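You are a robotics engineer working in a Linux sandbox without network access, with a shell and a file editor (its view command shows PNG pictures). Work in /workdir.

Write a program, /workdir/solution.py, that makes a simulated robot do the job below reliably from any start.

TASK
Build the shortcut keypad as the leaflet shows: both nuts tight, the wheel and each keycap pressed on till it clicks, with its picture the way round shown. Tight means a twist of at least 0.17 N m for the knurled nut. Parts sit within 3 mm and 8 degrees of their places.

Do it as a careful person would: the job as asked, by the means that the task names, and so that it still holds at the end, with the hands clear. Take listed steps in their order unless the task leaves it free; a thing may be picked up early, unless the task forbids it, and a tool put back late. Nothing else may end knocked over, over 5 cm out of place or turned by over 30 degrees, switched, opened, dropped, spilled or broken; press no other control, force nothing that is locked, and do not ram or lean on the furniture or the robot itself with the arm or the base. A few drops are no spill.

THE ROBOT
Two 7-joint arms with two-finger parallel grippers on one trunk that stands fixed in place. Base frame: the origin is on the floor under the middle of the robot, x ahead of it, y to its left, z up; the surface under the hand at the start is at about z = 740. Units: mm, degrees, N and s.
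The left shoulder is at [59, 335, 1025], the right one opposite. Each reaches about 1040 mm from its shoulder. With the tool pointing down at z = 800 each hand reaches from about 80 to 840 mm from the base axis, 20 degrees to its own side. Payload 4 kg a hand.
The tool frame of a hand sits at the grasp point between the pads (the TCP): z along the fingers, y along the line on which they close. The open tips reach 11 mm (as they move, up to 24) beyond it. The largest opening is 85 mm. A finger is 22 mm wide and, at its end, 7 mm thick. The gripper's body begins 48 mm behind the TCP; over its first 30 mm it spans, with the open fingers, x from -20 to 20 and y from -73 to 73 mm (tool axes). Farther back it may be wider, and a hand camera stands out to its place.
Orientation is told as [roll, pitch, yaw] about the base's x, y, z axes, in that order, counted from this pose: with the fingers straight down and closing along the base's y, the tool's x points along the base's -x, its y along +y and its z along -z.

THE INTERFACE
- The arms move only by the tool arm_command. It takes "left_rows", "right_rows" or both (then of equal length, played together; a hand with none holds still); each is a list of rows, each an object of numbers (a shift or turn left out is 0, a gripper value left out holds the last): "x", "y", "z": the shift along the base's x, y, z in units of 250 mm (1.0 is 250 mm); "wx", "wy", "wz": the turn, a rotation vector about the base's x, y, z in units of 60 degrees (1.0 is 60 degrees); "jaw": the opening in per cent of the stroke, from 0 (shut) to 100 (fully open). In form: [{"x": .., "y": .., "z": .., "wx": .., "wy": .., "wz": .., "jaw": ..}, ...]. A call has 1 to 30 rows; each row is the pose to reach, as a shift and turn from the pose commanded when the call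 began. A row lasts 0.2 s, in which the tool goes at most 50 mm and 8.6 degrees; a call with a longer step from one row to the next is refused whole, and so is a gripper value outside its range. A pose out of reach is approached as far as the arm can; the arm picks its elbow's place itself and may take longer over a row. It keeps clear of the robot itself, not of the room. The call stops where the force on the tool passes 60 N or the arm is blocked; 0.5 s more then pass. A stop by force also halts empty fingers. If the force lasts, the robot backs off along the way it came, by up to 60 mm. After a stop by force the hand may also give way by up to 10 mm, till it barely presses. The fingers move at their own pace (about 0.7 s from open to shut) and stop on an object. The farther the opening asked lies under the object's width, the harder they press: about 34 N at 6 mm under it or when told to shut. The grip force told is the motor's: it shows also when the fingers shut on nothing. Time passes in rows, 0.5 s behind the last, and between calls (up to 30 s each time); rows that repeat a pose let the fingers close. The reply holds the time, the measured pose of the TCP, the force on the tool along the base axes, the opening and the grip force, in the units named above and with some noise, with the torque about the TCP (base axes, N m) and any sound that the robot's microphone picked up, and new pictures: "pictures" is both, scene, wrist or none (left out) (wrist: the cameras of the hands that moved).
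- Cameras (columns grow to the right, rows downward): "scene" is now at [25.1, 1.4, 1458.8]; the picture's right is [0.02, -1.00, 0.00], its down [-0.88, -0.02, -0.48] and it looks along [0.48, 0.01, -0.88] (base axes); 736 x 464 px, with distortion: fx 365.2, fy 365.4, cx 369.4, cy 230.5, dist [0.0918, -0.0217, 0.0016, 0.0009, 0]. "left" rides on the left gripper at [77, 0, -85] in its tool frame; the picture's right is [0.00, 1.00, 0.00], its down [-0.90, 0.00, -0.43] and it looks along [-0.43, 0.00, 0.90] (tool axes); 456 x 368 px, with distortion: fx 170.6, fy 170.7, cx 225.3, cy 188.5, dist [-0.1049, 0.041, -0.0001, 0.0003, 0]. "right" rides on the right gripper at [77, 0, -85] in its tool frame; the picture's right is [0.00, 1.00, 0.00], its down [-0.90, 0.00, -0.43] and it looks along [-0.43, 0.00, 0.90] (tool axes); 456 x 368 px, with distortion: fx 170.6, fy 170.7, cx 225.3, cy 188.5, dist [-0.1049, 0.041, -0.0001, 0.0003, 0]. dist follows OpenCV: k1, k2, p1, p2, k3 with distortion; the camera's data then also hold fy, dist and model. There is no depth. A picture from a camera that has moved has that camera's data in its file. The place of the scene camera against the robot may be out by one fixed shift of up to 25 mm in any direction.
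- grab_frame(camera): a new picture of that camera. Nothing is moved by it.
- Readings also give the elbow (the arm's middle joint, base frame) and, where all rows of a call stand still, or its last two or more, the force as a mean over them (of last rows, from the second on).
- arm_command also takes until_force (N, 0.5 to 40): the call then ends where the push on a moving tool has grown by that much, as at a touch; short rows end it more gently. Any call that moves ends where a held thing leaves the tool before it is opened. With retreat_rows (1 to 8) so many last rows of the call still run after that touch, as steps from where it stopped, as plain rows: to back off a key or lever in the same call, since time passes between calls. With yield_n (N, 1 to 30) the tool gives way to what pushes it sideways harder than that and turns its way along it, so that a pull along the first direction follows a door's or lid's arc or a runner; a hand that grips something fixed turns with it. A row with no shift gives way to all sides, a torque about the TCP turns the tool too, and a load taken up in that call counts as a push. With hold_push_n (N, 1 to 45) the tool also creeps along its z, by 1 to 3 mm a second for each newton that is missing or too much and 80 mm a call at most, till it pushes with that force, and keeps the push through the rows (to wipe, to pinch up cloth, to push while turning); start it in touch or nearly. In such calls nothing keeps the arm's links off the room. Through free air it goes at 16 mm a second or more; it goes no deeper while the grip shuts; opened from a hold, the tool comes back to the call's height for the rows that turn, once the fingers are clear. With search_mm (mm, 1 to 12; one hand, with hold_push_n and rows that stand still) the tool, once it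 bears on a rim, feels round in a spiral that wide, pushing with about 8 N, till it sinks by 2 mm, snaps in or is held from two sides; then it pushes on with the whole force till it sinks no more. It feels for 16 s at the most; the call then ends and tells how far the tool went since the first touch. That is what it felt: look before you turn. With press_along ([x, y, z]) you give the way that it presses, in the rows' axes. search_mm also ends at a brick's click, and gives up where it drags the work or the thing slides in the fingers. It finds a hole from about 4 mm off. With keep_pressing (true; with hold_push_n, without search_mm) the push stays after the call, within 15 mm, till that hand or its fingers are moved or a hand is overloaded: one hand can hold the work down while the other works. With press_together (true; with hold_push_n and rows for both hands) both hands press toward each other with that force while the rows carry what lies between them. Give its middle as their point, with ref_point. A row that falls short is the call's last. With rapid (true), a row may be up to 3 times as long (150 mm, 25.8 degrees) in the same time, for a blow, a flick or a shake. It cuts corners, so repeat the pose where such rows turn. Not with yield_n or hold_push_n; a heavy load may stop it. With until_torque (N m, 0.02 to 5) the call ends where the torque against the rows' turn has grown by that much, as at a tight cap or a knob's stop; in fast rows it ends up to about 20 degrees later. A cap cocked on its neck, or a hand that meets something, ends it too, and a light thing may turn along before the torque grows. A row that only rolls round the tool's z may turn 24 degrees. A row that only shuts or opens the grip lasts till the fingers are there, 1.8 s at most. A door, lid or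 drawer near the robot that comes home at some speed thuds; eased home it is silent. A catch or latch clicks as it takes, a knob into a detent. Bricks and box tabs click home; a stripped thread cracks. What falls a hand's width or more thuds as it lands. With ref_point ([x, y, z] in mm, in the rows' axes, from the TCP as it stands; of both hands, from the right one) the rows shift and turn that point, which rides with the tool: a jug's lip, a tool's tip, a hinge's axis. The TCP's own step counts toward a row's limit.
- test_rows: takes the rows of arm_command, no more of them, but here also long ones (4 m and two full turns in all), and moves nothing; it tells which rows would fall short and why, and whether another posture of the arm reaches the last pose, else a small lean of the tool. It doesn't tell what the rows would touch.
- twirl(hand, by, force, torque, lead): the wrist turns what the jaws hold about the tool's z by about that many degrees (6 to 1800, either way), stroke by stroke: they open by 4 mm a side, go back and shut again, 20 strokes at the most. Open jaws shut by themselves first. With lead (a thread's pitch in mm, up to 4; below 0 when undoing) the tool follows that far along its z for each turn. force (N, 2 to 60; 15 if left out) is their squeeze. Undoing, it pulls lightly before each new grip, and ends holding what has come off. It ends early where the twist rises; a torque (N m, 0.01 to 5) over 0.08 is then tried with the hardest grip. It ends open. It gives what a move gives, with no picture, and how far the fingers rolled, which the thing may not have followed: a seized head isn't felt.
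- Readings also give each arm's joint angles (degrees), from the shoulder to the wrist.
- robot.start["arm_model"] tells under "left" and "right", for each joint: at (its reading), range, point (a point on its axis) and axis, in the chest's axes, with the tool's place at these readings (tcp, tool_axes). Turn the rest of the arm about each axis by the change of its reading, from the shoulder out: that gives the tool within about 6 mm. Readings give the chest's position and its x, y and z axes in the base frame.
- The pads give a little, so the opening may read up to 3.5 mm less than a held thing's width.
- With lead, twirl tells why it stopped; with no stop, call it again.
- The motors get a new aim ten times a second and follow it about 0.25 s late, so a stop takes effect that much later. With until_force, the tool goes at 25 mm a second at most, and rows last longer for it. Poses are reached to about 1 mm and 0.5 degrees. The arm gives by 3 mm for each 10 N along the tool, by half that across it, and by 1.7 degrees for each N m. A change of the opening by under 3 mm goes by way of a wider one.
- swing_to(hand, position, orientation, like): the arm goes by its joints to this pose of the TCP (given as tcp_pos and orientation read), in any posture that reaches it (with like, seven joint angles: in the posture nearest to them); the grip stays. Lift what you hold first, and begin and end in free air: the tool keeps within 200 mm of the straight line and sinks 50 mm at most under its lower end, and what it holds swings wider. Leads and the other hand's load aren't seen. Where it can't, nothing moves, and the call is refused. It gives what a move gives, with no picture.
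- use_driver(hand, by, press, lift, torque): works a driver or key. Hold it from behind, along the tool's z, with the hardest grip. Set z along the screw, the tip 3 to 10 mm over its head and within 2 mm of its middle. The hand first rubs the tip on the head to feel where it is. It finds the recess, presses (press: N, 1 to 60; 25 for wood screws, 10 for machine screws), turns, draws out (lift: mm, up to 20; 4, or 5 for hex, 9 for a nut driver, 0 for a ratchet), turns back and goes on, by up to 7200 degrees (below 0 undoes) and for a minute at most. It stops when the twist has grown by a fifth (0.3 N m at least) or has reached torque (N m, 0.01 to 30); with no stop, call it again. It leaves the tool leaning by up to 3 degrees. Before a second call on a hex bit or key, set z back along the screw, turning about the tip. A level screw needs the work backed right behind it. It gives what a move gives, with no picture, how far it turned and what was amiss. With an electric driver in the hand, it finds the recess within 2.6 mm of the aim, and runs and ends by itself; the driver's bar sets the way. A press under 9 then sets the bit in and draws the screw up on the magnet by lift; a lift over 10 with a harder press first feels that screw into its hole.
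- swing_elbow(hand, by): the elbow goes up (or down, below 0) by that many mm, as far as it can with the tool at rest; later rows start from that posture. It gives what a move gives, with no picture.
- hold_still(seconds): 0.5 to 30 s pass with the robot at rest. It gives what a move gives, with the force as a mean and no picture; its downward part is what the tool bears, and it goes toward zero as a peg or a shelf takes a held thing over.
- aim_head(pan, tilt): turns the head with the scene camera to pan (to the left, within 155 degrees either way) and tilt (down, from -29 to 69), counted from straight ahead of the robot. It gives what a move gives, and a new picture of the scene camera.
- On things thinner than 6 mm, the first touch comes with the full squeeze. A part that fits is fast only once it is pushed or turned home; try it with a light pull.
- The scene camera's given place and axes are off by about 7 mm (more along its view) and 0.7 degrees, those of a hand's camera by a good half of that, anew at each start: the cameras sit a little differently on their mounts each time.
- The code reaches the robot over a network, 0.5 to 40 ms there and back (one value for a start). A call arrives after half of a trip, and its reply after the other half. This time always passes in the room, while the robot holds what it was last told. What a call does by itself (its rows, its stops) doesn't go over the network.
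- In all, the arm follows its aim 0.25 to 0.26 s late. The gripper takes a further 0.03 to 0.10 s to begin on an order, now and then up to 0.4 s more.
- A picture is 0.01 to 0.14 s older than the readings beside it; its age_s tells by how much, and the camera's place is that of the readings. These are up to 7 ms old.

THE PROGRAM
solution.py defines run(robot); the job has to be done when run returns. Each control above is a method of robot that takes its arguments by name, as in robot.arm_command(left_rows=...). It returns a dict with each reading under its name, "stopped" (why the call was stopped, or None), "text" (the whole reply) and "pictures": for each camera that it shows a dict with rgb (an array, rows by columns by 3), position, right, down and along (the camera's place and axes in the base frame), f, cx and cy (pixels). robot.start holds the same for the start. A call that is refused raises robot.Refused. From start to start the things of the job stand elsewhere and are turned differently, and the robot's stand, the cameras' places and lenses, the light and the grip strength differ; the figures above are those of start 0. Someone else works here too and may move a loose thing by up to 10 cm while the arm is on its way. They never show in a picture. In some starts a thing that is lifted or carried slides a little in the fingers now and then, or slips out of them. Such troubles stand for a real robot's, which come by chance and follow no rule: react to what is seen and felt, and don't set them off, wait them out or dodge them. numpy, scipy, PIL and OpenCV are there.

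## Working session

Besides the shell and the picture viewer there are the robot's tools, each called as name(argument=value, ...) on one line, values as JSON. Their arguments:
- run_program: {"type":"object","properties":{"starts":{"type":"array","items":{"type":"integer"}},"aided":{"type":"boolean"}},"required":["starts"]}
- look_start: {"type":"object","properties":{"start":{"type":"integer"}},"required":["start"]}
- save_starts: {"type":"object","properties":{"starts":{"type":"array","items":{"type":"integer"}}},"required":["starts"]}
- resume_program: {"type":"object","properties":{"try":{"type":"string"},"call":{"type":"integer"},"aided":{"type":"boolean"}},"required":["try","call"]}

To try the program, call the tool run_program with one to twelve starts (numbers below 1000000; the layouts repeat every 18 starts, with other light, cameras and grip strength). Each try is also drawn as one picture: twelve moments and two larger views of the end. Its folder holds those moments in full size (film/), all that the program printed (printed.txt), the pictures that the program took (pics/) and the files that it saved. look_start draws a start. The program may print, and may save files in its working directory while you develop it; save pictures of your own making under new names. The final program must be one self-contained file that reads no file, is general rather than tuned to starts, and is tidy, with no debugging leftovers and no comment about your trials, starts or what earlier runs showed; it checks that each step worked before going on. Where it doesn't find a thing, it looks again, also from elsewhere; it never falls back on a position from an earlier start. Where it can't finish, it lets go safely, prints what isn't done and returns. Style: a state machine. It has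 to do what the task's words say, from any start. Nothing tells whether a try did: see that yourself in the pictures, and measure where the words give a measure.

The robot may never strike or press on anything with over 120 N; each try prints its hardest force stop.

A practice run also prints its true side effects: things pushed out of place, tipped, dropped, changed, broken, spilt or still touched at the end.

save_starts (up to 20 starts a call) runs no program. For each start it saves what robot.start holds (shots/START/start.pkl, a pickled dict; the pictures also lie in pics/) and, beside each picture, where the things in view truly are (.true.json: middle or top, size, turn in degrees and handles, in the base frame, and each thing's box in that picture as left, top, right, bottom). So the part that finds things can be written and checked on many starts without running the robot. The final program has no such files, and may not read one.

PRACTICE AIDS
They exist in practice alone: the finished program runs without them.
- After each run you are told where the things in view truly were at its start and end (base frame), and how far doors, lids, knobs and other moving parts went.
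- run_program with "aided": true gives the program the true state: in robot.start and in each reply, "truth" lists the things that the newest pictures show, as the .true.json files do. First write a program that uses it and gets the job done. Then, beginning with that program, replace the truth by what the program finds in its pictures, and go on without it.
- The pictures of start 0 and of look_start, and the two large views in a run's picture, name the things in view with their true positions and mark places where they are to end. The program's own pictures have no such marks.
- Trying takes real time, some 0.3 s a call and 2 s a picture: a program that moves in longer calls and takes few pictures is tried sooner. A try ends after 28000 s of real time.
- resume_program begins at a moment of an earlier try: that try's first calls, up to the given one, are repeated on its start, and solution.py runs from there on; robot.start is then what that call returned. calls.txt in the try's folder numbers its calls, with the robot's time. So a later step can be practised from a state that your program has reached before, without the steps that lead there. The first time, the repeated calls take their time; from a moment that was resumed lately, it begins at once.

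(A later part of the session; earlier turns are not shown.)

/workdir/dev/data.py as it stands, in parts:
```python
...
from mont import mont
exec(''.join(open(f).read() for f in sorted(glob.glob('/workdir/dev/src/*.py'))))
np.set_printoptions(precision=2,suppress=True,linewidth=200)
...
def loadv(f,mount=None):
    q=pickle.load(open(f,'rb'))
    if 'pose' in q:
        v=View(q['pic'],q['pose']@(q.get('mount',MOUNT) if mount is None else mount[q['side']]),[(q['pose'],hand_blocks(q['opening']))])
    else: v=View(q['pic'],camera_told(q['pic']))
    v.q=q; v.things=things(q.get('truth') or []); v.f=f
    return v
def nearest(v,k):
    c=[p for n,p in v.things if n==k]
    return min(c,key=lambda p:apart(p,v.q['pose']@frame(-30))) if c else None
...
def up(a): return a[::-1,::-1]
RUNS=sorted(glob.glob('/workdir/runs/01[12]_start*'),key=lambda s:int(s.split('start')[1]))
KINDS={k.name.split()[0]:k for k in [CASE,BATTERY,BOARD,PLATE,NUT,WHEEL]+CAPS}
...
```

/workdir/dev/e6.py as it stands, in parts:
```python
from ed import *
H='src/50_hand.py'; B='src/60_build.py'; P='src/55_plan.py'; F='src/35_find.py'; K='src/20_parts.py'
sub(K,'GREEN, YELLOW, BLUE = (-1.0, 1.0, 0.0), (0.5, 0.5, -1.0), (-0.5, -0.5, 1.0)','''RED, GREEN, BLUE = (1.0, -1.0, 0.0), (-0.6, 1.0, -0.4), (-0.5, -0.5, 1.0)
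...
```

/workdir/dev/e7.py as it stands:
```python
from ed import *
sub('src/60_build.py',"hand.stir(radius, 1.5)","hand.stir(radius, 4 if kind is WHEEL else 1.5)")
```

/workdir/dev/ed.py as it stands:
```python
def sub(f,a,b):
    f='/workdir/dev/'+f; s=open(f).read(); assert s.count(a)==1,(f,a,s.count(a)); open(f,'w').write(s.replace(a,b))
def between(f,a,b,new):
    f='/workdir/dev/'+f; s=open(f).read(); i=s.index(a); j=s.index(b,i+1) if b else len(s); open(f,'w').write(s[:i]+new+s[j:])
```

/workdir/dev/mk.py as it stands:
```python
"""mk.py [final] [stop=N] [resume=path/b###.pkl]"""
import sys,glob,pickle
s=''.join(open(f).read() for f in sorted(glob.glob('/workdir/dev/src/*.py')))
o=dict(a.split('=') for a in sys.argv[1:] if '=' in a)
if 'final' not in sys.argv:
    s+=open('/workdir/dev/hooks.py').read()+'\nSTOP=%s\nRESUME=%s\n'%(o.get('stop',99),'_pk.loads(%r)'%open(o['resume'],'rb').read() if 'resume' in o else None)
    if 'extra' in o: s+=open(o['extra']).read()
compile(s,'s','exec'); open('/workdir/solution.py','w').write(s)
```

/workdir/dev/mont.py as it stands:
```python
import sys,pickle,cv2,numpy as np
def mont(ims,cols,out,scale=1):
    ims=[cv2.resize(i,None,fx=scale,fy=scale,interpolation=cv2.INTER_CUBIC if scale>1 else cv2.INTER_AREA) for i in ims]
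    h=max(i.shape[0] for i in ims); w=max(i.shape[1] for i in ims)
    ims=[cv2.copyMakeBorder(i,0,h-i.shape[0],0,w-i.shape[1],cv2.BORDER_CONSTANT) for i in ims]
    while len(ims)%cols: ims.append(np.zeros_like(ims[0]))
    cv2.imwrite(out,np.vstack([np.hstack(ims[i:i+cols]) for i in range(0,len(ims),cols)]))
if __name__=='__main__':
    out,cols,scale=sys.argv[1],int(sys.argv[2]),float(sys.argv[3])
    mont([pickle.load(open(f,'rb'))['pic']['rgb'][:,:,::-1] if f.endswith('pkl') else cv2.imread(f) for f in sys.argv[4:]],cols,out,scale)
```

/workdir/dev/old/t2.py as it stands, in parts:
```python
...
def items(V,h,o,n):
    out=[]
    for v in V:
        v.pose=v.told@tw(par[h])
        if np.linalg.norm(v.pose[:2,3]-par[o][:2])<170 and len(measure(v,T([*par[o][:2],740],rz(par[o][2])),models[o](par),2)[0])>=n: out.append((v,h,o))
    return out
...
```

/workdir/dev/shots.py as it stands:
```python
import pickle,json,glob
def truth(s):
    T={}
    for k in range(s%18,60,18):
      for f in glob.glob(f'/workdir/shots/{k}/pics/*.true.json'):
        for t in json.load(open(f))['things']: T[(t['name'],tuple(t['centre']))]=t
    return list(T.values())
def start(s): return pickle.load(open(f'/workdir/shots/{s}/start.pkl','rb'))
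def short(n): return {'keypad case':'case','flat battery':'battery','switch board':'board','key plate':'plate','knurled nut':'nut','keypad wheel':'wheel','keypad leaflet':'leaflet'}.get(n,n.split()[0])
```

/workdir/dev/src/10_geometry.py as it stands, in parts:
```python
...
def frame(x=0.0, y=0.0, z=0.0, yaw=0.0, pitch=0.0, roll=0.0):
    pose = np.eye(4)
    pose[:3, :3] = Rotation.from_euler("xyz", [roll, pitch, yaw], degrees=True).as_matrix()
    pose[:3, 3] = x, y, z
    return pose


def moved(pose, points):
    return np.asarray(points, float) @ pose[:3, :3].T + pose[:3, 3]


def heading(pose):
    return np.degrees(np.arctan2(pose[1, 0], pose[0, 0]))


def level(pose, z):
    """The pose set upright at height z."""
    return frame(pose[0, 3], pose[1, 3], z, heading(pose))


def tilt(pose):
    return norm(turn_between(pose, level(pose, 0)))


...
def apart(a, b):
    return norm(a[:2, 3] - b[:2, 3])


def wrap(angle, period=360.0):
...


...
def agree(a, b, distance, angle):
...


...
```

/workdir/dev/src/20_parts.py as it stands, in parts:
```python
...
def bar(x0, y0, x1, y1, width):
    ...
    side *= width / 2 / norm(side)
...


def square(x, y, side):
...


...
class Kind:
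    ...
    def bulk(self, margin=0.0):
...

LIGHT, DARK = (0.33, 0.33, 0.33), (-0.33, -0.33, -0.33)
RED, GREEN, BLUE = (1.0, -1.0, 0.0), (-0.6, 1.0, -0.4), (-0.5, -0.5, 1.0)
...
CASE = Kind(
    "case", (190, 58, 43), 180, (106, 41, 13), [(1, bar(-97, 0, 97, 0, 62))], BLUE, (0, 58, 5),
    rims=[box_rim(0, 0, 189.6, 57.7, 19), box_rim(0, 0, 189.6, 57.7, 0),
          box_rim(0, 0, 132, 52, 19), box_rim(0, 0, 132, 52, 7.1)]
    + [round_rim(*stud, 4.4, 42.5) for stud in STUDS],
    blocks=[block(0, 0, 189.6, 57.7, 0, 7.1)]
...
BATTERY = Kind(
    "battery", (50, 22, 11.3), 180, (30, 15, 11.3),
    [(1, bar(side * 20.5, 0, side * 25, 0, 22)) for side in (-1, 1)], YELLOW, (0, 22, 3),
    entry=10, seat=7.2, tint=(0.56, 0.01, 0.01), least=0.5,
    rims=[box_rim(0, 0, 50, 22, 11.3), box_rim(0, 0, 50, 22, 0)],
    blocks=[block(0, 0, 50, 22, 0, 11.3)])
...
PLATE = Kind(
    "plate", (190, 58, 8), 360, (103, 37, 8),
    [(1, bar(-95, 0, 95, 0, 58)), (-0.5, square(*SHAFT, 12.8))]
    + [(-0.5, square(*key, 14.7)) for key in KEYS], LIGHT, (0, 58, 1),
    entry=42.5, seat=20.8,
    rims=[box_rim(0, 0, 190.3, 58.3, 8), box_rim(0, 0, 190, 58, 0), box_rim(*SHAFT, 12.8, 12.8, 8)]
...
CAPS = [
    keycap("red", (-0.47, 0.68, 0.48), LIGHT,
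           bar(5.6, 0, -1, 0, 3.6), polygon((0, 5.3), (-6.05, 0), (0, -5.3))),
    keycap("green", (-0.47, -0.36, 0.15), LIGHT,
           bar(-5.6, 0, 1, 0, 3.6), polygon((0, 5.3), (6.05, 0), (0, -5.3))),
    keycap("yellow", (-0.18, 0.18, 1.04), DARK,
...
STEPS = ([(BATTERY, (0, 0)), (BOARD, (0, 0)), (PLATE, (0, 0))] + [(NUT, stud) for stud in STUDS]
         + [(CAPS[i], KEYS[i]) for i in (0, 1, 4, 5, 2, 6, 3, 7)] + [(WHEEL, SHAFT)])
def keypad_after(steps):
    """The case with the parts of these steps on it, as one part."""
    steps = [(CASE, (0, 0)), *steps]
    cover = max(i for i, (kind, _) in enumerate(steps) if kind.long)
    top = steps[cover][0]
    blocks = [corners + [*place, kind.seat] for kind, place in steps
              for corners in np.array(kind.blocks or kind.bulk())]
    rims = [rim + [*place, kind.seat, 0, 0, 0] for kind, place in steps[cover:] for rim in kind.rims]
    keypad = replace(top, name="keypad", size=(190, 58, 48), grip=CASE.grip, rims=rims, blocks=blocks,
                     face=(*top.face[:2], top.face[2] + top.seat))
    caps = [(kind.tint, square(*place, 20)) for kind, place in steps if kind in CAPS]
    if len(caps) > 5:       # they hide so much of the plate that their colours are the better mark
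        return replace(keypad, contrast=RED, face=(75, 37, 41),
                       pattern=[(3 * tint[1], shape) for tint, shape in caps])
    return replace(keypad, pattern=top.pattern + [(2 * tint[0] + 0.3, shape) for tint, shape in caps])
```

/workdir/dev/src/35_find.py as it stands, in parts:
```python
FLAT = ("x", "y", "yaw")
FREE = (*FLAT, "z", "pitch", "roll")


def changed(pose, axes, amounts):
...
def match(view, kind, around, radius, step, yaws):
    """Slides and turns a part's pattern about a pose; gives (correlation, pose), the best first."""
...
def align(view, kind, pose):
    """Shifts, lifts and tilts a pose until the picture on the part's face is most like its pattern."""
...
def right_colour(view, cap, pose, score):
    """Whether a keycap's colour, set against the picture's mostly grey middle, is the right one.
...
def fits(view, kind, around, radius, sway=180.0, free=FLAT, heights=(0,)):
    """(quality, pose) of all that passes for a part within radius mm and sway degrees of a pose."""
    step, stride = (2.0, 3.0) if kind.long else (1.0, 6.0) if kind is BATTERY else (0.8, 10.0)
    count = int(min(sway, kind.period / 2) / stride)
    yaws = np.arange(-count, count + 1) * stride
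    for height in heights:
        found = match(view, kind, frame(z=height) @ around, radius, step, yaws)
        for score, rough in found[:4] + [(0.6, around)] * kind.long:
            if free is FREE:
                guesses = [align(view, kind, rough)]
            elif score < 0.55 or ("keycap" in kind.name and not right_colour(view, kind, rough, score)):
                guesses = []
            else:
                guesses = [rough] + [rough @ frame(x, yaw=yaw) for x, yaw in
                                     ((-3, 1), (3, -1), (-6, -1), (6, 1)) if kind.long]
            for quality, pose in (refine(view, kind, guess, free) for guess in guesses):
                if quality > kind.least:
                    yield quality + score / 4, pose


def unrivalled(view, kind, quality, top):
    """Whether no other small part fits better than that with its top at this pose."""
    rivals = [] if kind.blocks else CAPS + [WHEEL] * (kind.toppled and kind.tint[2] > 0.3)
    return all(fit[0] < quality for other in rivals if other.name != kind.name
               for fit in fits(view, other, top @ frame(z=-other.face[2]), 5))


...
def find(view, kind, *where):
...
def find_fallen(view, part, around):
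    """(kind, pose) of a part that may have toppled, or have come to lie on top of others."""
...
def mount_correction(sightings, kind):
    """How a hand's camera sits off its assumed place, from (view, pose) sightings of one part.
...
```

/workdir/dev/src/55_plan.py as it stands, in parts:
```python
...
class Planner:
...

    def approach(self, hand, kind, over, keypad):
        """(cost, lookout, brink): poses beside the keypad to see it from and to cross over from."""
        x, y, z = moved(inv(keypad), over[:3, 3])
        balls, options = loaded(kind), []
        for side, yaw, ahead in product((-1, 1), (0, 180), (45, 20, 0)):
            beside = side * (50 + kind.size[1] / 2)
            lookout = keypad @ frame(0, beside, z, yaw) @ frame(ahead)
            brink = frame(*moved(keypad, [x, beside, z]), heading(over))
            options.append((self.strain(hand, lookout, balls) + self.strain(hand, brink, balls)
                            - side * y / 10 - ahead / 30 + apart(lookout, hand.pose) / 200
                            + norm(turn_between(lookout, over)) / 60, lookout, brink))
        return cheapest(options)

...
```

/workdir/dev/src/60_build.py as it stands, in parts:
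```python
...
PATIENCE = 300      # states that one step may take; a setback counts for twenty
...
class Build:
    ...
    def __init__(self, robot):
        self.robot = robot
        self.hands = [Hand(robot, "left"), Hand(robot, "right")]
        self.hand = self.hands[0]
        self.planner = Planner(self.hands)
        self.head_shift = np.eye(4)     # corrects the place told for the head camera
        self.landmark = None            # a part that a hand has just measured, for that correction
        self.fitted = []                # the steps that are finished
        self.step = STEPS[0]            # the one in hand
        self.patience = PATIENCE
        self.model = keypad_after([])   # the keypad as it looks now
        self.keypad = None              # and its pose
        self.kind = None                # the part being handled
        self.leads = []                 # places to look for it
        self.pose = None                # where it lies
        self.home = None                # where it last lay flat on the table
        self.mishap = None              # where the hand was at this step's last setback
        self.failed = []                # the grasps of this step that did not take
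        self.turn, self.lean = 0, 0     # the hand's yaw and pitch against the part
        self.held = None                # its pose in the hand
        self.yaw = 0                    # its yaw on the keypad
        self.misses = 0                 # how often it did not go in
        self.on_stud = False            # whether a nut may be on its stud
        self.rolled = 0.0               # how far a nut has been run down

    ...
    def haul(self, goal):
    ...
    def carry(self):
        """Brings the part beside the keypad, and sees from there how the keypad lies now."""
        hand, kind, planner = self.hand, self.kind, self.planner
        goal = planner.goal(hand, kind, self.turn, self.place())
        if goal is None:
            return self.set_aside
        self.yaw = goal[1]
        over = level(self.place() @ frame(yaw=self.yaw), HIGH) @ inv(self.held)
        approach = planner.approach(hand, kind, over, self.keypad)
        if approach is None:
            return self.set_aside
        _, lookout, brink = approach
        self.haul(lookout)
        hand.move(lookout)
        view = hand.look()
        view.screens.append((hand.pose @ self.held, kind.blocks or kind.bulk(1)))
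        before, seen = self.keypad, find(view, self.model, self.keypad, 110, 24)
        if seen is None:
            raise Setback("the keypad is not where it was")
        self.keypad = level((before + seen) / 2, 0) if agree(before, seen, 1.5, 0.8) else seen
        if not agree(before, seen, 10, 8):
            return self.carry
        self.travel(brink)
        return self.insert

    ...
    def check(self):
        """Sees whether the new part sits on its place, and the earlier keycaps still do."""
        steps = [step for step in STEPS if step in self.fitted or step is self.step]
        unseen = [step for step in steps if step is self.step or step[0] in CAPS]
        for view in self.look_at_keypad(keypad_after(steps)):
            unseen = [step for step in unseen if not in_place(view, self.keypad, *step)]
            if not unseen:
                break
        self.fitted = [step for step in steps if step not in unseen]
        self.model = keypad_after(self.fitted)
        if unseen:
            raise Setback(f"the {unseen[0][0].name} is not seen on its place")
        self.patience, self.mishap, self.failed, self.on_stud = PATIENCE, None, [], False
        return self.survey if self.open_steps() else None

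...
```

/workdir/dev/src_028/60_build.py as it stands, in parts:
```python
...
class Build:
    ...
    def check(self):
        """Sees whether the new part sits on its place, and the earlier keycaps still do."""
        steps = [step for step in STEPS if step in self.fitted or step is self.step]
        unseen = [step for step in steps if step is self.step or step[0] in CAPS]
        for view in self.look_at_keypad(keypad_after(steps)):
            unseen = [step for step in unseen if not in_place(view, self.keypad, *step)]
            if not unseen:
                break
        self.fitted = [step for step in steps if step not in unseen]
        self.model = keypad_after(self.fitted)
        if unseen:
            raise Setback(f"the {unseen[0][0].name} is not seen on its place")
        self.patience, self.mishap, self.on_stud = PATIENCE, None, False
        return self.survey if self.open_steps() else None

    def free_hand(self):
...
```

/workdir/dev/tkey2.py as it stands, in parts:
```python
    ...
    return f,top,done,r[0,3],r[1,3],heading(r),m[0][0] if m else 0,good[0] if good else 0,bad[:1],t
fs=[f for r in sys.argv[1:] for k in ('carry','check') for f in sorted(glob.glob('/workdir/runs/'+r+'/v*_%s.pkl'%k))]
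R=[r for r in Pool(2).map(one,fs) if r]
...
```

```bash
cd /workdir/dev; cp -r src src_033; python3 - <<'E'
from ed import *
f='src/20_parts.py'
sub(f,'''    "case", (190, 58, 43), 180, (106, 41, 13), [(1, bar(-97, 0, 97, 0, 62))], BLUE, (0, 58, 5),
''','''    "case", (190, 58, 43), 180, (106, 41, 13),
    [(1, bar(-97, 0, 97, 0, 62)), (0, bar(-28.3, 0, 28.3, 0, 29)), (1, bar(-25.3, 0, 25.3, 0, 23))],
    BLUE, (0, 58, 5),
''')
sub(f,'''    return replace(keypad, pattern=top.pattern + [(2 * tint[0] + 0.3, shape) for tint, shape in caps])
''','''    marks = [(2 * tint[0] + 0.3, shape) for tint, shape in caps]
    if steps[-1][0] is BATTERY:
        marks = [(-1, bar(-26, 0, 26, 0, 24)), (0, bar(-21, 0, 21, 0, 26))]
    return replace(keypad, pattern=top.pattern + marks)
''')
E
cat > tpat.py <<'E'
from data import *
import time
from multiprocessing import Pool
cv2.setNumThreads(1)
def variants(done):
    m=keypad_after(STEPS[:done]); V={'now':m}
    caps=[(k,p) for k,p in STEPS[:done] if k in CAPS]
    if caps:
        V['red']=replace(m,contrast=RED,face=(75,37,41),pattern=[(3*k.tint[1],square(*p,20)) for k,p in caps])
        for a in (1.0,1.5):
          for z in (29,33):
            V['l%s_%d'%(a,z)]=replace(m,contrast=LIGHT,face=(103,37,z),pattern=PLATE.pattern+[(2*k.tint[0]+a,square(*p,20)) for k,p in caps])
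    return V
def one(f):
    v=loadv(f); q=v.q; done=q['done']+('check' in f); kind=KINDS[q['kind'].split()[0]]
    if done not in WHICH: return []
    if 'carry' in f: v.screens.append((q['pose']@q['held'],kind.blocks or kind.bulk(1)))
    top=['case','case','board'][done] if done<3 else 'plate'
    tp=nearest(v,top)
    if tp is None or (done>1 and tp[2,3]<10): return []
    tp=level(tp,0)
    if abs(wrap(heading(tp)-heading(q['keypad'])))>90: tp=tp@frame(yaw=180)
    out=[]
    for n,model in variants(done).items():
        m=match(v,model,tp,40,2.0,np.arange(-2,3)*3)
        r=(inv(tp)@m[0][1]) if m else frame(99,99)
        out.append((done,n,abs(r[0,3]),abs(r[1,3]),abs(heading(r)),m[0][0] if m else 0))
    return out
WHICH=eval(sys.argv[1])
fs=[f for r in sys.argv[2:] for k in ('carry','check') for f in sorted(glob.glob('/workdir/runs/'+r+'/v*_%s.pkl'%k))]
R=sum(Pool(2).map(one,fs),[])
for key in sorted({r[:2] for r in R}):
    a=np.array([r[2:] for r in R if r[:2]==key]); print(key,len(a),'err90',np.percentile(a[:,:3],90,axis=0).round(1),'max',a[:,:3].max(0).round(1),'score',np.percentile(a[:,3],[0,10,50]))
E
export OMP_NUM_THREADS=1 OPENBLAS_NUM_THREADS=1; time python3 tpat.py 'range(15)' '02[5-8]*' '033*'
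```

```text
(0, 'now') 53 err90 [0. 2. 0.] max [2. 2. 0.] score [0.8  0.81 0.82]
(1, 'now') 76 err90 [2. 2. 0.] max [2. 2. 0.] score [0.81 0.83 0.86]
(2, 'now') 60 err90 [2. 2. 0.] max [2. 4. 3.] score [0.57 0.63 0.74]
(3, 'now') 46 err90 [0. 0. 0.] max [0. 0. 0.] score [0.78 0.8  0.85]
(4, 'now') 40 err90 [0. 0. 0.] max [0. 0. 0.] score [0.72 0.74 0.8 ]
(5, 'now') 39 err90 [0. 0. 0.] max [0. 0. 0.] score [0.72 0.74 0.78]
(6, 'l1.0_29') 36 err90 [0. 0. 0.] max [0. 2. 0.] score [0.66 0.71 0.76]
(6, 'l1.0_33') 36 err90 [2. 2. 0.] max [2. 4. 0.] score [0.65 0.68 0.73]
(6, 'l1.5_29') 36 err90 [0. 0. 0.] max [0. 2. 0.] score [0.65 0.7  0.74]
(6, 'l1.5_33') 36 err90 [2. 2. 0.] max [2. 4. 0.] score [0.63 0.68 0.71]
(6, 'now') 36 err90 [0. 0. 0.] max [0. 0. 0.] score [0.66 0.7  0.74]
(6, 'red') 36 err90 [6. 6. 6.] max [6. 8. 6.] score [0.68 0.72 0.76]
(7, 'l1.0_29') 33 err90 [0. 0. 0.] max [0. 2. 0.] score [0.63 0.69 0.73]
(7, 'l1.0_33') 33 err90 [2. 2. 0.] max [2. 2. 0.] score [0.6  0.66 0.7 ]
(7, 'l1.5_29') 33 err90 [0. 0. 0.] max [0. 0. 0.] score [0.61 0.65 0.7 ]
(7, 'l1.5_33') 33 err90 [2. 2. 0.] max [2. 2. 0.] score [0.58 0.62 0.67]
(7, 'now') 33 err90 [0. 0. 0.] max [2. 2. 0.] score [0.62 0.68 0.72]
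(7, 'red') 33 err90 [2. 2. 3.] max [2. 4. 3.] score [0.73 0.76 0.79]
(8, 'l1.0_29') 32 err90 [0. 0. 0.] max [0. 0. 0.] score [0.54 0.62 0.67]
(8, 'l1.0_33') 32 err90 [2. 2. 0.] max [2. 2. 0.] score [0.52 0.59 0.65]
(8, 'l1.5_29') 32 err90 [0. 0. 0.] max [2. 0. 0.] score [0.47 0.56 0.59]
(8, 'l1.5_33') 32 err90 [2. 2. 0.] max [2. 2. 0.] score [0.45 0.55 0.58]
(8, 'now') 32 err90 [0. 0. 0.] max [0. 0. 0.] score [0.59 0.63 0.68]
(8, 'red') 32 err90 [2. 2. 3.] max [4. 2. 3.] score [0.75 0.77 0.8 ]
(9, 'l1.0_29') 32 err90 [0. 0. 0.] max [2. 0. 0.] score [0.52 0.55 0.61]
(9, 'l1.0_33') 32 err90 [2. 2. 0.] max [2. 4. 0.] score [0.51 0.55 0.6 ]
(9, 'l1.5_29') 32 err90 [1.8 0.  0. ] max [2. 0. 0.] score [0.44 0.47 0.54]
(9, 'l1.5_33') 32 err90 [2. 2. 0.] max [2. 4. 0.] score [0.43 0.48 0.53]
(9, 'now') 32 err90 [0. 0. 0.] max [2. 2. 0.] score [0.51 0.57 0.63]
(9, 'red') 32 err90 [2. 2. 3.] max [2. 4. 3.] score [0.75 0.76 0.81]
(10, 'l1.0_29') 32 err90 [0. 0. 0.] max [2. 0. 0.] score [0.5  0.52 0.61]
(10, 'l1.0_33') 32 err90 [2. 2. 0.] max [2. 2. 0.] score [0.5  0.53 0.59]
(10, 'l1.5_29') 32 err90 [0. 0. 0.] max [99. 99.  0.] score [0.   0.43 0.52]
(10, 'l1.5_33') 32 err90 [2. 2. 0.] max [99. 99.  0.] score [0.   0.43 0.52]
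(10, 'now') 32 err90 [0. 0. 0.] max [2. 0. 0.] score [0.55 0.58 0.63]
(10, 'red') 32 err90 [2. 2. 3.] max [2. 2. 3.] score [0.75 0.78 0.81]
(11, 'l1.0_29') 32 err90 [2. 0. 0.] max [2. 2. 3.] score [0.42 0.44 0.53]
(11, 'l1.0_33') 32 err90 [2. 2. 0.] max [2. 4. 3.] score [0.42 0.45 0.53]
(11, 'l1.5_29') 32 err90 [99. 99.  0.] max [99. 99.  0.] score [0.   0.   0.42]
(11, 'l1.5_33') 32 err90 [99. 99.  0.] max [99. 99.  0.] score [0.   0.   0.43]
(11, 'now') 32 err90 [1.8 2.  0. ] max [2. 2. 3.] score [0.79 0.81 0.84]
(11, 'red') 32 err90 [1.8 2.  0. ] max [2. 2. 3.] score [0.79 0.81 0.84]
(12, 'l1.0_29') 33 err90 [2. 0. 0.] max [99. 99.  0.] score [0.   0.41 0.54]
(12, 'l1.0_33') 33 err90 [2. 2. 0.] max [99. 99.  0.] score [0.   0.42 0.53]
(12, 'l1.5_29') 33 err90 [99. 99.  0.] max [99. 99.  0.] score [0. 0. 0.]
(12, 'l1.5_33') 33 err90 [99. 99.  0.] max [99. 99.  0.] score [0.   0.   0.41]
(12, 'now') 33 err90 [2. 0. 0.] max [2. 2. 3.] score [0.81 0.83 0.84]
(12, 'red') 33 err90 [2. 0. 0.] max [2. 2. 3.] score [0.81 0.83 0.84]
(13, 'l1.0_29') 32 err90 [99. 99.  0.] max [99. 99.  0.] score [0.   0.   0.49]
(13, 'l1.0_33') 32 err90 [99. 99.  0.] max [99. 99.  0.] score [0.  0.  0.5]
(13, 'l1.5_29') 32 err90 [99. 99.  0.] max [99. 99.  0.] score [0. 0. 0.]
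(13, 'l1.5_33') 32 err90 [99. 99.  0.] max [99. 99.  0.] score [0. 0. 0.]
(13, 'now') 32 err90 [0. 2. 0.] max [2. 2. 3.] score [0.79 0.82 0.85]
(13, 'red') 32 err90 [0. 2. 0.] max [2. 2. 3.] score [0.79 0.82 0.85]
(14, 'l1.0_29') 18 err90 [99. 99.  0.] max [99. 99.  0.] score [0. 0. 0.]
(14, 'l1.0_33') 18 err90 [99. 99.  0.] max [99. 99.  0.] score [0. 0. 0.]
(14, 'l1.5_29') 18 err90 [99. 99.  0.] max [99. 99.  0.] score [0. 0. 0.]
(14, 'l1.5_33') 18 err90 [99. 99.  0.] max [99. 99.  0.] score [0. 0. 0.]
(14, 'now') 18 err90 [2. 0. 0.] max [2. 0. 0.] score [0.78 0.82 0.85]
(14, 'red') 18 err90 [2. 0. 0.] max [2. 0. 0.] score [0.78 0.82 0.85]
real	0m56.733s
user	1m50.137s
sys	0m1.028s
```

```bash
cd /workdir/dev; python3 - <<'E'
from ed import *
f='src/35_find.py'
between(f,'''        for score, rough in found[:4] + [(0.6, around)] * kind.long:''','''

def unrivalled''','''        for score, rough in found[:4]:
            if free is FREE:
                guesses = [align(view, kind, rough)]
            elif kind.long:
                guesses = [rough @ frame(*nudge) for nudge in NUDGES if score > found[0][0] - 0.15]
            elif score > 0.55 and ("keycap" not in kind.name or right_colour(view, kind, rough, score)):
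                guesses = [rough]
            else:
                guesses = []
            if kind.long and agree(rough, around, 6, 4):
                guesses.append(around)
            for quality, pose in (refine(view, kind, guess, free) for guess in guesses):
                if quality > kind.least:
                    yield quality + score / 4, pose
''')
sub(f,'''FREE = (*FLAT, "z", "pitch", "roll")
''','''FREE = (*FLAT, "z", "pitch", "roll")
NUDGES = [(0, 0, 0, 0), (2, 2, 0, 1), (2, -2, 0, -1), (-2, 2, 0, -1), (-2, -2, 0, 1)]
''')
E
sed -n '/^def fits/,/^def best_fit/p' src/35_find.py; cat ed.py;  cat taim.py
export OMP_NUM_THREADS=1 OPENBLAS_NUM_THREADS=1; time python3 tkey2.py '02[5-8]*' '033*'
```

```text
def fits(view, kind, around, radius, sway=180.0, free=FLAT, heights=(0,)):
    """(quality, pose) of all that passes for a part within radius mm and sway degrees of a pose."""
    step, stride = (2.0, 3.0) if kind.long else (1.0, 6.0) if kind is BATTERY else (0.8, 10.0)
    count = int(min(sway, kind.period / 2) / stride)
    yaws = np.arange(-count, count + 1) * stride
    for height in heights:
        found = match(view, kind, frame(z=height) @ around, radius, step, yaws)
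        for score, rough in found[:4]:
            if free is FREE:
                guesses = [align(view, kind, rough)]
            elif kind.long:
                guesses = [rough @ frame(*nudge) for nudge in NUDGES if score > found[0][0] - 0.15]
            elif score > 0.55 and ("keycap" not in kind.name or right_colour(view, kind, rough, score)):
                guesses = [rough]
            else:
                guesses = []
            if kind.long and agree(rough, around, 6, 4):
                guesses.append(around)
            for quality, pose in (refine(view, kind, guess, free) for guess in guesses):
                if quality > kind.least:
                    yield quality + score / 4, pose


def unrivalled(view, kind, quality, top):
    """Whether no other small part fits better than that with its top at this pose."""
    rivals = [] if kind.blocks else CAPS + [WHEEL] * (kind.toppled and kind.tint[2] > 0.3)
    return all(fit[0] < quality for other in rivals if other.name != kind.name
               for fit in fits(view, other, top @ frame(z=-other.face[2]), 5))


def best_fit(view, candidates):
def sub(f,a,b):
    f='/workdir/dev/'+f; s=open(f).read(); assert s.count(a)==1,(f,a,s.count(a)); open(f,'w').write(s.replace(a,b))
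def between(f,a,b,new):
    f='/workdir/dev/'+f; s=open(f).read(); i=s.index(a); j=s.index(b,i+1) if b else len(s); open(f,'w').write(s[:i]+new+s[j:])
from data import *
E={}; only=sys.argv[1].split(',')
for r in sys.argv[2:]:
  for f in sorted(glob.glob('/workdir/runs/'+r+'/v*_aim.pkl')+glob.glob('/workdir/runs/'+r+'/v*_search.pkl')):
    v=loadv(f); n=v.q['kind'].split()[0]; n='case' if n=='keypad' else n
    if only!=['all'] and n not in only: continue
    tp=nearest(v,n); kind=KINDS[n]
    if tp is None or tp[2,3]>1 or apart(tp,v.q['pose']@frame(-20))>35: continue
    g=sorted(fits(v,kind,frame(*tp[:2,3]+[3,-4]),20),key=lambda a:-a[0])
    if not g: print(f[-26:],n,'MISS',[(round(float(s),2),round(float(refine(v,kind,p)[0]),2)) for s,p in match(v,kind,tp,5,1,[0])[:1]]); continue
    p=g[0][1]; e=(inv(v.q['pose'])[:3,:3]@(p-tp)[:3,3])[:2]; q=refine(v,kind,p)[0]
    if np.abs(e).max()>1.4: print(f[-26:],n,e)
    E.setdefault(n,[]).append([*e,wrap(heading(p)-heading(tp),kind.period) if kind.period else 0,q,4*(g[0][0]-q)])
for k,e in E.items(): e=np.array(e); print('%-8s'%k,len(e),'mean',e.mean(0),'sd',e.std(0)[:3],'max',np.abs(e).max(0)[:3],'min',e.min(0)[3:])
025_start2/v047_carry.pkl case 0 [ 0.27 -0.97  0.14  0.81  0.78] [(0.68, [4.0, -0.0])]
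025_start3/v029_carry.pkl case 0 [-0.86  0.05 -1.21  0.83  0.83] [(0.78, [-4.0, -0.0])]
025_start8/v075_carry.pkl case 1 [-1.32 -2.51 -0.46  0.86  0.84] [(0.7, [-0.0, -7.0])]
025_start8/v136_carry.pkl case 1 [ 0.21 -0.26  0.73  0.86  0.84] [(0.75, [-1.0, 3.0])]
025_start8/v161_carry.pkl case 1 [ 0.31 -1.27 -0.78  0.87  0.85] [(0.75, [-0.0, 3.0])]
026_start8/v031_carry.pkl case 0 [ 0.27 -0.97  0.14  0.83  0.88] [(0.79, [0.0, 3.0])]
028_start22/v033_carry.pkl case 0 [-0.67 -0.05  1.88  0.8   0.77] [(0.68, [-3.0, -0.0])]
028_start34/v033_carry.pkl case 0 [-0.75  0.48  0.33  0.83  0.88] [(0.73, [-0.0, 4.0])]
033_start22/v033_carry.pkl case 0 [-0.84 -1.26  0.72  0.82  0.79] [(0.69, [-3.0, -0.0])]
case 129 rough |x|,|y|,|yaw| pct 50/90/100 [[0.7, 1.4, 1.9], [1.0, 2.1, 2.8], [0.6, 1.4, 2.4]] score [0.8  0.81 0.84] good [0.71 0.76 0.87] bad [0.66 0.79] cpu 0.41
board 60 rough |x|,|y|,|yaw| pct 50/90/100 [[1.3, 2.1, 2.8], [0.8, 1.6, 2.2], [0.8, 1.8, 3.1]] score [0.58 0.6  0.75] good [0.7  0.75 0.82] bad [0.61 0.65] cpu 0.47
plate 405 rough |x|,|y|,|yaw| pct 50/90/100 [[0.4, 1.2, 2.0], [0.6, 1.3, 2.0], [0.8, 1.6, 4.1]] score [0.51 0.6  0.77] good [0.77 0.86 0.99] bad [0.   0.72] cpu 0.39
real	2m56.837s
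user	5m43.214s
sys	0m3.175s
```

```bash
cd /workdir/dev; python3 - <<'E'
from ed import *
f='src/35_find.py'
sub(f,'''            if kind.long and agree(rough, around, 6, 4):
                guesses.append(around)
''','')
f='src/55_plan.py'
sub(f,'''    def approach(self, hand, kind, over, keypad):
        """(cost, lookout, brink): poses beside the keypad to see it from and to cross over from."""''','''    def approach(self, hand, kind, over, keypad, used):
        """(cost, lookout, brink): poses beside the keypad to see it from and to cross over from.

        Lookouts that have been used before are avoided."""''')
sub(f,'''                            - side * y / 10 - ahead / 30 + apart(lookout, hand.pose) / 200
''','''                            - side * y / 10 - ahead / 30 + apart(lookout, hand.pose) / 200
                            + sum(agree(lookout, other, 12, 20) for other in used)
''')
f='src/60_build.py'
sub(f,'''        approach = planner.approach(hand, kind, over, self.keypad)
''','''        approach = planner.approach(hand, kind, over, self.keypad, self.lookouts)
''')
sub(f,'''        self.haul(lookout)
''','''        self.lookouts.append(lookout)
        self.haul(lookout)
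''')
sub(f,'''        self.turn, self.lean = 0, 0 ''','''        self.lookouts = []              # where the keypad has been measured from in this step
        self.turn, self.lean = 0, 0 ''')
sub(f,'''        self.patience, self.mishap, self.failed, self.on_stud = PATIENCE, None, [], False
''','''        self.patience, self.mishap, self.on_stud = PATIENCE, None, False
        self.failed, self.lookouts = [], []
''')
E
cat tcal.py ttilt.py; export OMP_NUM_THREADS=1 OPENBLAS_NUM_THREADS=1; time python3 taim.py board,plate,case,battery '02[5-8]*' '033*'
```

```text
from data import *
import time
M={}
for r in RUNS:
    M[r]={}
    V=[loadv(f) for f in sorted(glob.glob(r+'/v??_cal_*.pkl'))]
    for s in('left','right'):
        t=time.time()
        W=[v for v in V if v.q['side']==s]; k=W[0].q['tag'][4:]; kind=dict(case=CASE,plate=PLATE)[k]
        tp=nearest(W[0],k)
        S=[(v,find(v,kind,tp@frame(15,-10,0,5),50,20,('x','y','z','yaw'),(-7,0,7))) for v in W]
        n=sum(p is not None for v,p in S); S=[x for x in S if x[1] is not None]
        if n<2: print(r,s,'FAIL'); M[r][s]=MOUNT; continue
        c,p,q=mount_correction(S,kind); M[r][s]=MOUNT@c
        print(r[-7:],s[0],k,n,c[:3,3],turn_between(np.eye(4),c),'err',p[:2,3]-tp[:2,3],round(wrap(heading(p)-heading(tp),180),2),'q',round(q,2),'t',round(time.time()-t,1))
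pickle.dump(M,open('mounts.pkl','wb'))
from data import *
import time
def tilt(p): return np.degrees(np.arccos(min(p[2,2],1)))
for r in sys.argv[1:]:
  for f in sorted(glob.glob('/workdir/runs/'+r+'/v*_aim.pkl')+glob.glob('/workdir/runs/'+r+'/v*_search.pkl')):
    v=loadv(f); n=v.q['kind'].split()[0]
    if n not in('board','plate','battery'): continue
    T=[t for t in v.q['truth'] if n in t['name']]
    if not T or T[0]['tilt']<2: continue
    T=T[0]; c=np.array(T['centre'])-[0,0,740]; kind=KINDS[n]; tp=frame(*c[:2],0,T['yaw'])
    if apart(tp,v.q['pose']@frame(-30))>75: continue
    t=time.time(); res=[]
    for h in (0,15,30):
        for s,p in match(v,kind,frame(*c[:2]+[20,-10],h),60,3,range(0,360,4))[:2]:
            a=align(v,kind,p); q,p=refine(v,kind,a,FREE); res.append((q,s,h,p,a))
    res.sort(key=lambda a:-a[0])
    d=lambda p:'%s t%.0f'%((moved(p,[0,0,kind.size[2]/2])-c).round(1),tilt(p))
    print(f[-20:],'d%.0f tilt'%apart(tp,v.q['pose']@frame(-30)),T['tilt'],*['q%.2f s%.2f h%d %s <- %s'%(q,s,h,d(p),d(a)) for q,s,h,p,a in res[:1]],[round(float(x[0]),2) for x in res[1:4]],'%.1fs'%(time.time()-t))
ns/025_start7/v088_aim.pkl board [ 7.5  -3.39]
ns/025_start7/v097_aim.pkl board [ 1.96 -4.23]
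ns/025_start7/v100_aim.pkl board [ 7.43 -4.1 ]
ns/025_start7/v109_aim.pkl board [ 1.81 -3.28]
ns/025_start7/v112_aim.pkl board [ 0.66 -3.47]
ns/025_start7/v121_aim.pkl board [ 7.16 -3.09]
ns/025_start7/v124_aim.pkl board [ 6.95 -3.2 ]
ns/025_start7/v133_aim.pkl board MISS [(0.79, 0.4)]
ns/025_start7/v225_aim.pkl board [ 2.1  -3.55]
ns/025_start7/v228_aim.pkl board [ 8.16 -3.29]
ns/025_start7/v237_aim.pkl board [ 2.44 -3.46]
battery  67 mean [ 0.08 -0.11  0.12  0.77  0.89] sd [0.37 0.39 0.35] max [1.18 0.94 1.11] min [0.69 0.85]
board    62 mean [ 0.7  -0.63 -0.02  0.62  0.84] sd [2.09 1.31 0.27] max [8.16 4.23 0.84] min [0.38 0.73]
plate    35 mean [ 0.11 -0.12 -0.1   0.91  0.88] sd [0.27 0.35 0.26] max [0.64 0.88 0.64] min [0.88 0.81]
case     6 mean [-0.05  0.08  0.45  0.66  0.91] sd [0.16 0.35 0.07] max [0.33 0.61 0.56] min [0.64 0.91]
real	1m37.226s
user	1m33.704s
sys	0m0.375s
```

```bash
cd /workdir/dev; sed -i "s#glob.glob('/workdir/dev/src/\*.py')#glob.glob('/workdir/dev/'+__import__('os').environ.get('SRC','src')+'/*.py')#" data.py; cat > tcal2.py <<'E'
from data import *
for r in sorted(sum([glob.glob('/workdir/runs/'+a) for a in sys.argv[1:]],[])):
    V=[loadv(f) for f in sorted(glob.glob(r+'/v*_calibrate.pkl'))]
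    o=r[-11:]
    for s in('left','right'):
        W=[v for v in V if v.q['side']==s][:4]
        if not W: continue
        d=W[0].q['done']; kind=PLATE if d<3 else keypad_after(STEPS[:d])
        tp=[nearest(w,'plate') for w in W]; tp=[t for t in tp if t is not None]
        if not tp: continue
        tp=level(tp[0],0)
        S=[(v,find(v,kind,tp@frame(12,-10,0,3),50,20,(*FLAT,'z'),(-7,0,7))) for v in W]
        n=sum(p is not None for v,p in S); S=[x for x in S if x[1] is not None]
        if n<3: o+=' %s FAIL'%s; continue
        c,p,q=mount_correction(S,kind)
        o+=' | %s d%d %d/%d err %s q%.2f'%(s[0],d,n,len(W),(p-tp)[:2,3].round(1),q)
    print(o,flush=True)
for r in ['025_start7']:
  for f in sorted(glob.glob('/workdir/runs/'+r+'/v*_aim.pkl'))[:14]:
    v=loadv(f); n=v.q['kind'].split()[0]
    T=[t for t in v.q['truth'] if n in t['name']]
    if not T or T[0]['tilt']<2: continue
    T=T[0]; c=np.array(T['centre'])-[0,0,740]; kind=KINDS[n]
    k,p=find_fallen(v,kind,frame(*c[:2]+[10,-10],0,T['yaw']))
    print(f[-20:],T['tilt'],None if p is None else ((moved(p,[0,0,kind.size[2]/2])-c).round(1),round(tilt(p))))
E
export OMP_NUM_THREADS=1 OPENBLAS_NUM_THREADS=1; (SRC=src_033 python3 tcal2.py '02[5-8]*' '033*36' > /tmp/o1 2>&1 &  python3 tcal2.py '02[5-8]*' '033*36' > /tmp/o2 2>&1; wait); paste -d'\n' /tmp/o1 /tmp/o2 | uniq
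```

```text
/025_start2 | l d0 4/4 err [0.2 0.1] q0.83
/025_start3 | l d0 4/4 err [ 0.5 -0.2] q0.89
/025_start4 | l d0 4/4 err [-0.2 -0.1] q0.93
/025_start5 | l d0 4/4 err [-0.5 -0.2] q0.87
/025_start6 | l d0 4/4 err [ 0.4 -0.4] q0.89 right FAIL
/025_start7 | l d0 4/4 err [0.1 0.2] q0.91 right FAIL
/025_start8 | l d0 4/4 err [-0.5 -0.3] q0.92 | r d1 3/4 err [-11.8  11.9] q0.22
/025_start8 | l d0 4/4 err [-0.5 -0.3] q0.92 right FAIL
/025_start9 | l d0 4/4 err [-0.3  0.1] q0.89 | r d1 3/4 err [11.1 -4.6] q0.49
/025_start9 | l d0 4/4 err [-0.3  0.1] q0.89 right FAIL
026_start10 | l d0 4/4 err [0.4 0.5] q0.85 | r d3 4/4 err [0.  0.4] q0.84
026_start11 | l d0 4/4 err [-0.6 -0.3] q0.88 | r d4 4/4 err [-0.1 -0.3] q0.84
026_start12 | l d0 4/4 err [-0.  -0.4] q0.86 | r d4 4/4 err [ 0.3 -0.2] q0.85
/026_start7 | l d0 4/4 err [-0.1  0.2] q0.90 | r d5 4/4 err [ 0.1 -0.1] q0.83
/026_start8 | l d0 4/4 err [-0.5 -0.3] q0.91 | r d5 4/4 err [ 0.3 -0.4] q0.85
/026_start9 | l d0 4/4 err [-0.3  0.1] q0.90 | r d3 4/4 err [-0.1  0.2] q0.90
027_start10 | l d0 4/4 err [0.2 0.4] q0.84 | r d3 4/4 err [-0.2  0.4] q0.84
/027_start2 | l d0 4/4 err [0.2 0.1] q0.86 | r d4 4/4 err [-0.4 -0.5] q0.85
/027_start3 | l d0 4/4 err [ 0.5 -0.2] q0.90 | r d6 4/4 err [-0.3 -0.3] q0.80
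/027_start9 | l d0 4/4 err [-0.1 -0.1] q0.90 | r d3 4/4 err [-0.1 -0.4] q0.87
028_start22 | l d0 4/4 err [-0.4  0. ] q0.92
028_start23 | l d0 4/4 err [-0.4  0. ] q0.90 | r d5 4/4 err [ 0.1 -0.4] q0.84
028_start24 | l d0 4/4 err [ 0.2 -0.4] q0.88 right FAIL
028_start31 | l d0 4/4 err [-0.4 -0.1] q0.88 | r d4 4/4 err [-0.6 -0.3] q0.81
028_start32 | l d0 4/4 err [ 0.1 -0.4] q0.90 | r d3 4/4 err [-0.5  0.4] q0.90
028_start33 | l d0 4/4 err [ 0.3 -0.2] q0.93 | r d3 4/4 err [ 0.  -0.2] q0.88
028_start34 | l d0 4/4 err [-0.1 -0.2] q0.89 | r d7 4/4 err [-0.  -0.5] q0.80
028_start35 | l d0 4/4 err [-0.3  0.3] q0.89 | r d3 4/4 err [-0.2  0.3] q0.87
033_start36 | l d0 4/4 err [-0.1 -0.2] q0.90 | r d5 4/4 err [0.4 0. ] q0.82
_start7/v088_aim.pkl 15 (array([-0.5,  0.1,  0.1]), 15)
_start7/v097_aim.pkl 15 (array([-0.7, -0.5, -0.2]), 15)
_start7/v100_aim.pkl 15 (array([-0.2, -0.5, -0. ]), 15)
_start7/v109_aim.pkl 15 (array([-0.4,  0.1, -0.5]), 14)
_start7/v112_aim.pkl 15 (array([-0.3,  0.1, -0.5]), 15)
_start7/v121_aim.pkl 15 (array([-0.5,  0.3, -0.4]), 14)
_start7/v124_aim.pkl 15 (array([-0.4,  0.3, -0.3]), 14)
_start7/v133_aim.pkl 15 (array([-0.3, -0.2, -0.3]), 14)
_start7/v225_aim.pkl 15 (array([-0.2, -0. , -0.4]), 15)
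_start7/v228_aim.pkl 15 (array([ 0.1,  0.1, -0.5]), 14)
```

```bash
cd /workdir/dev; python3 mk.py
```

```text
(no output)
```

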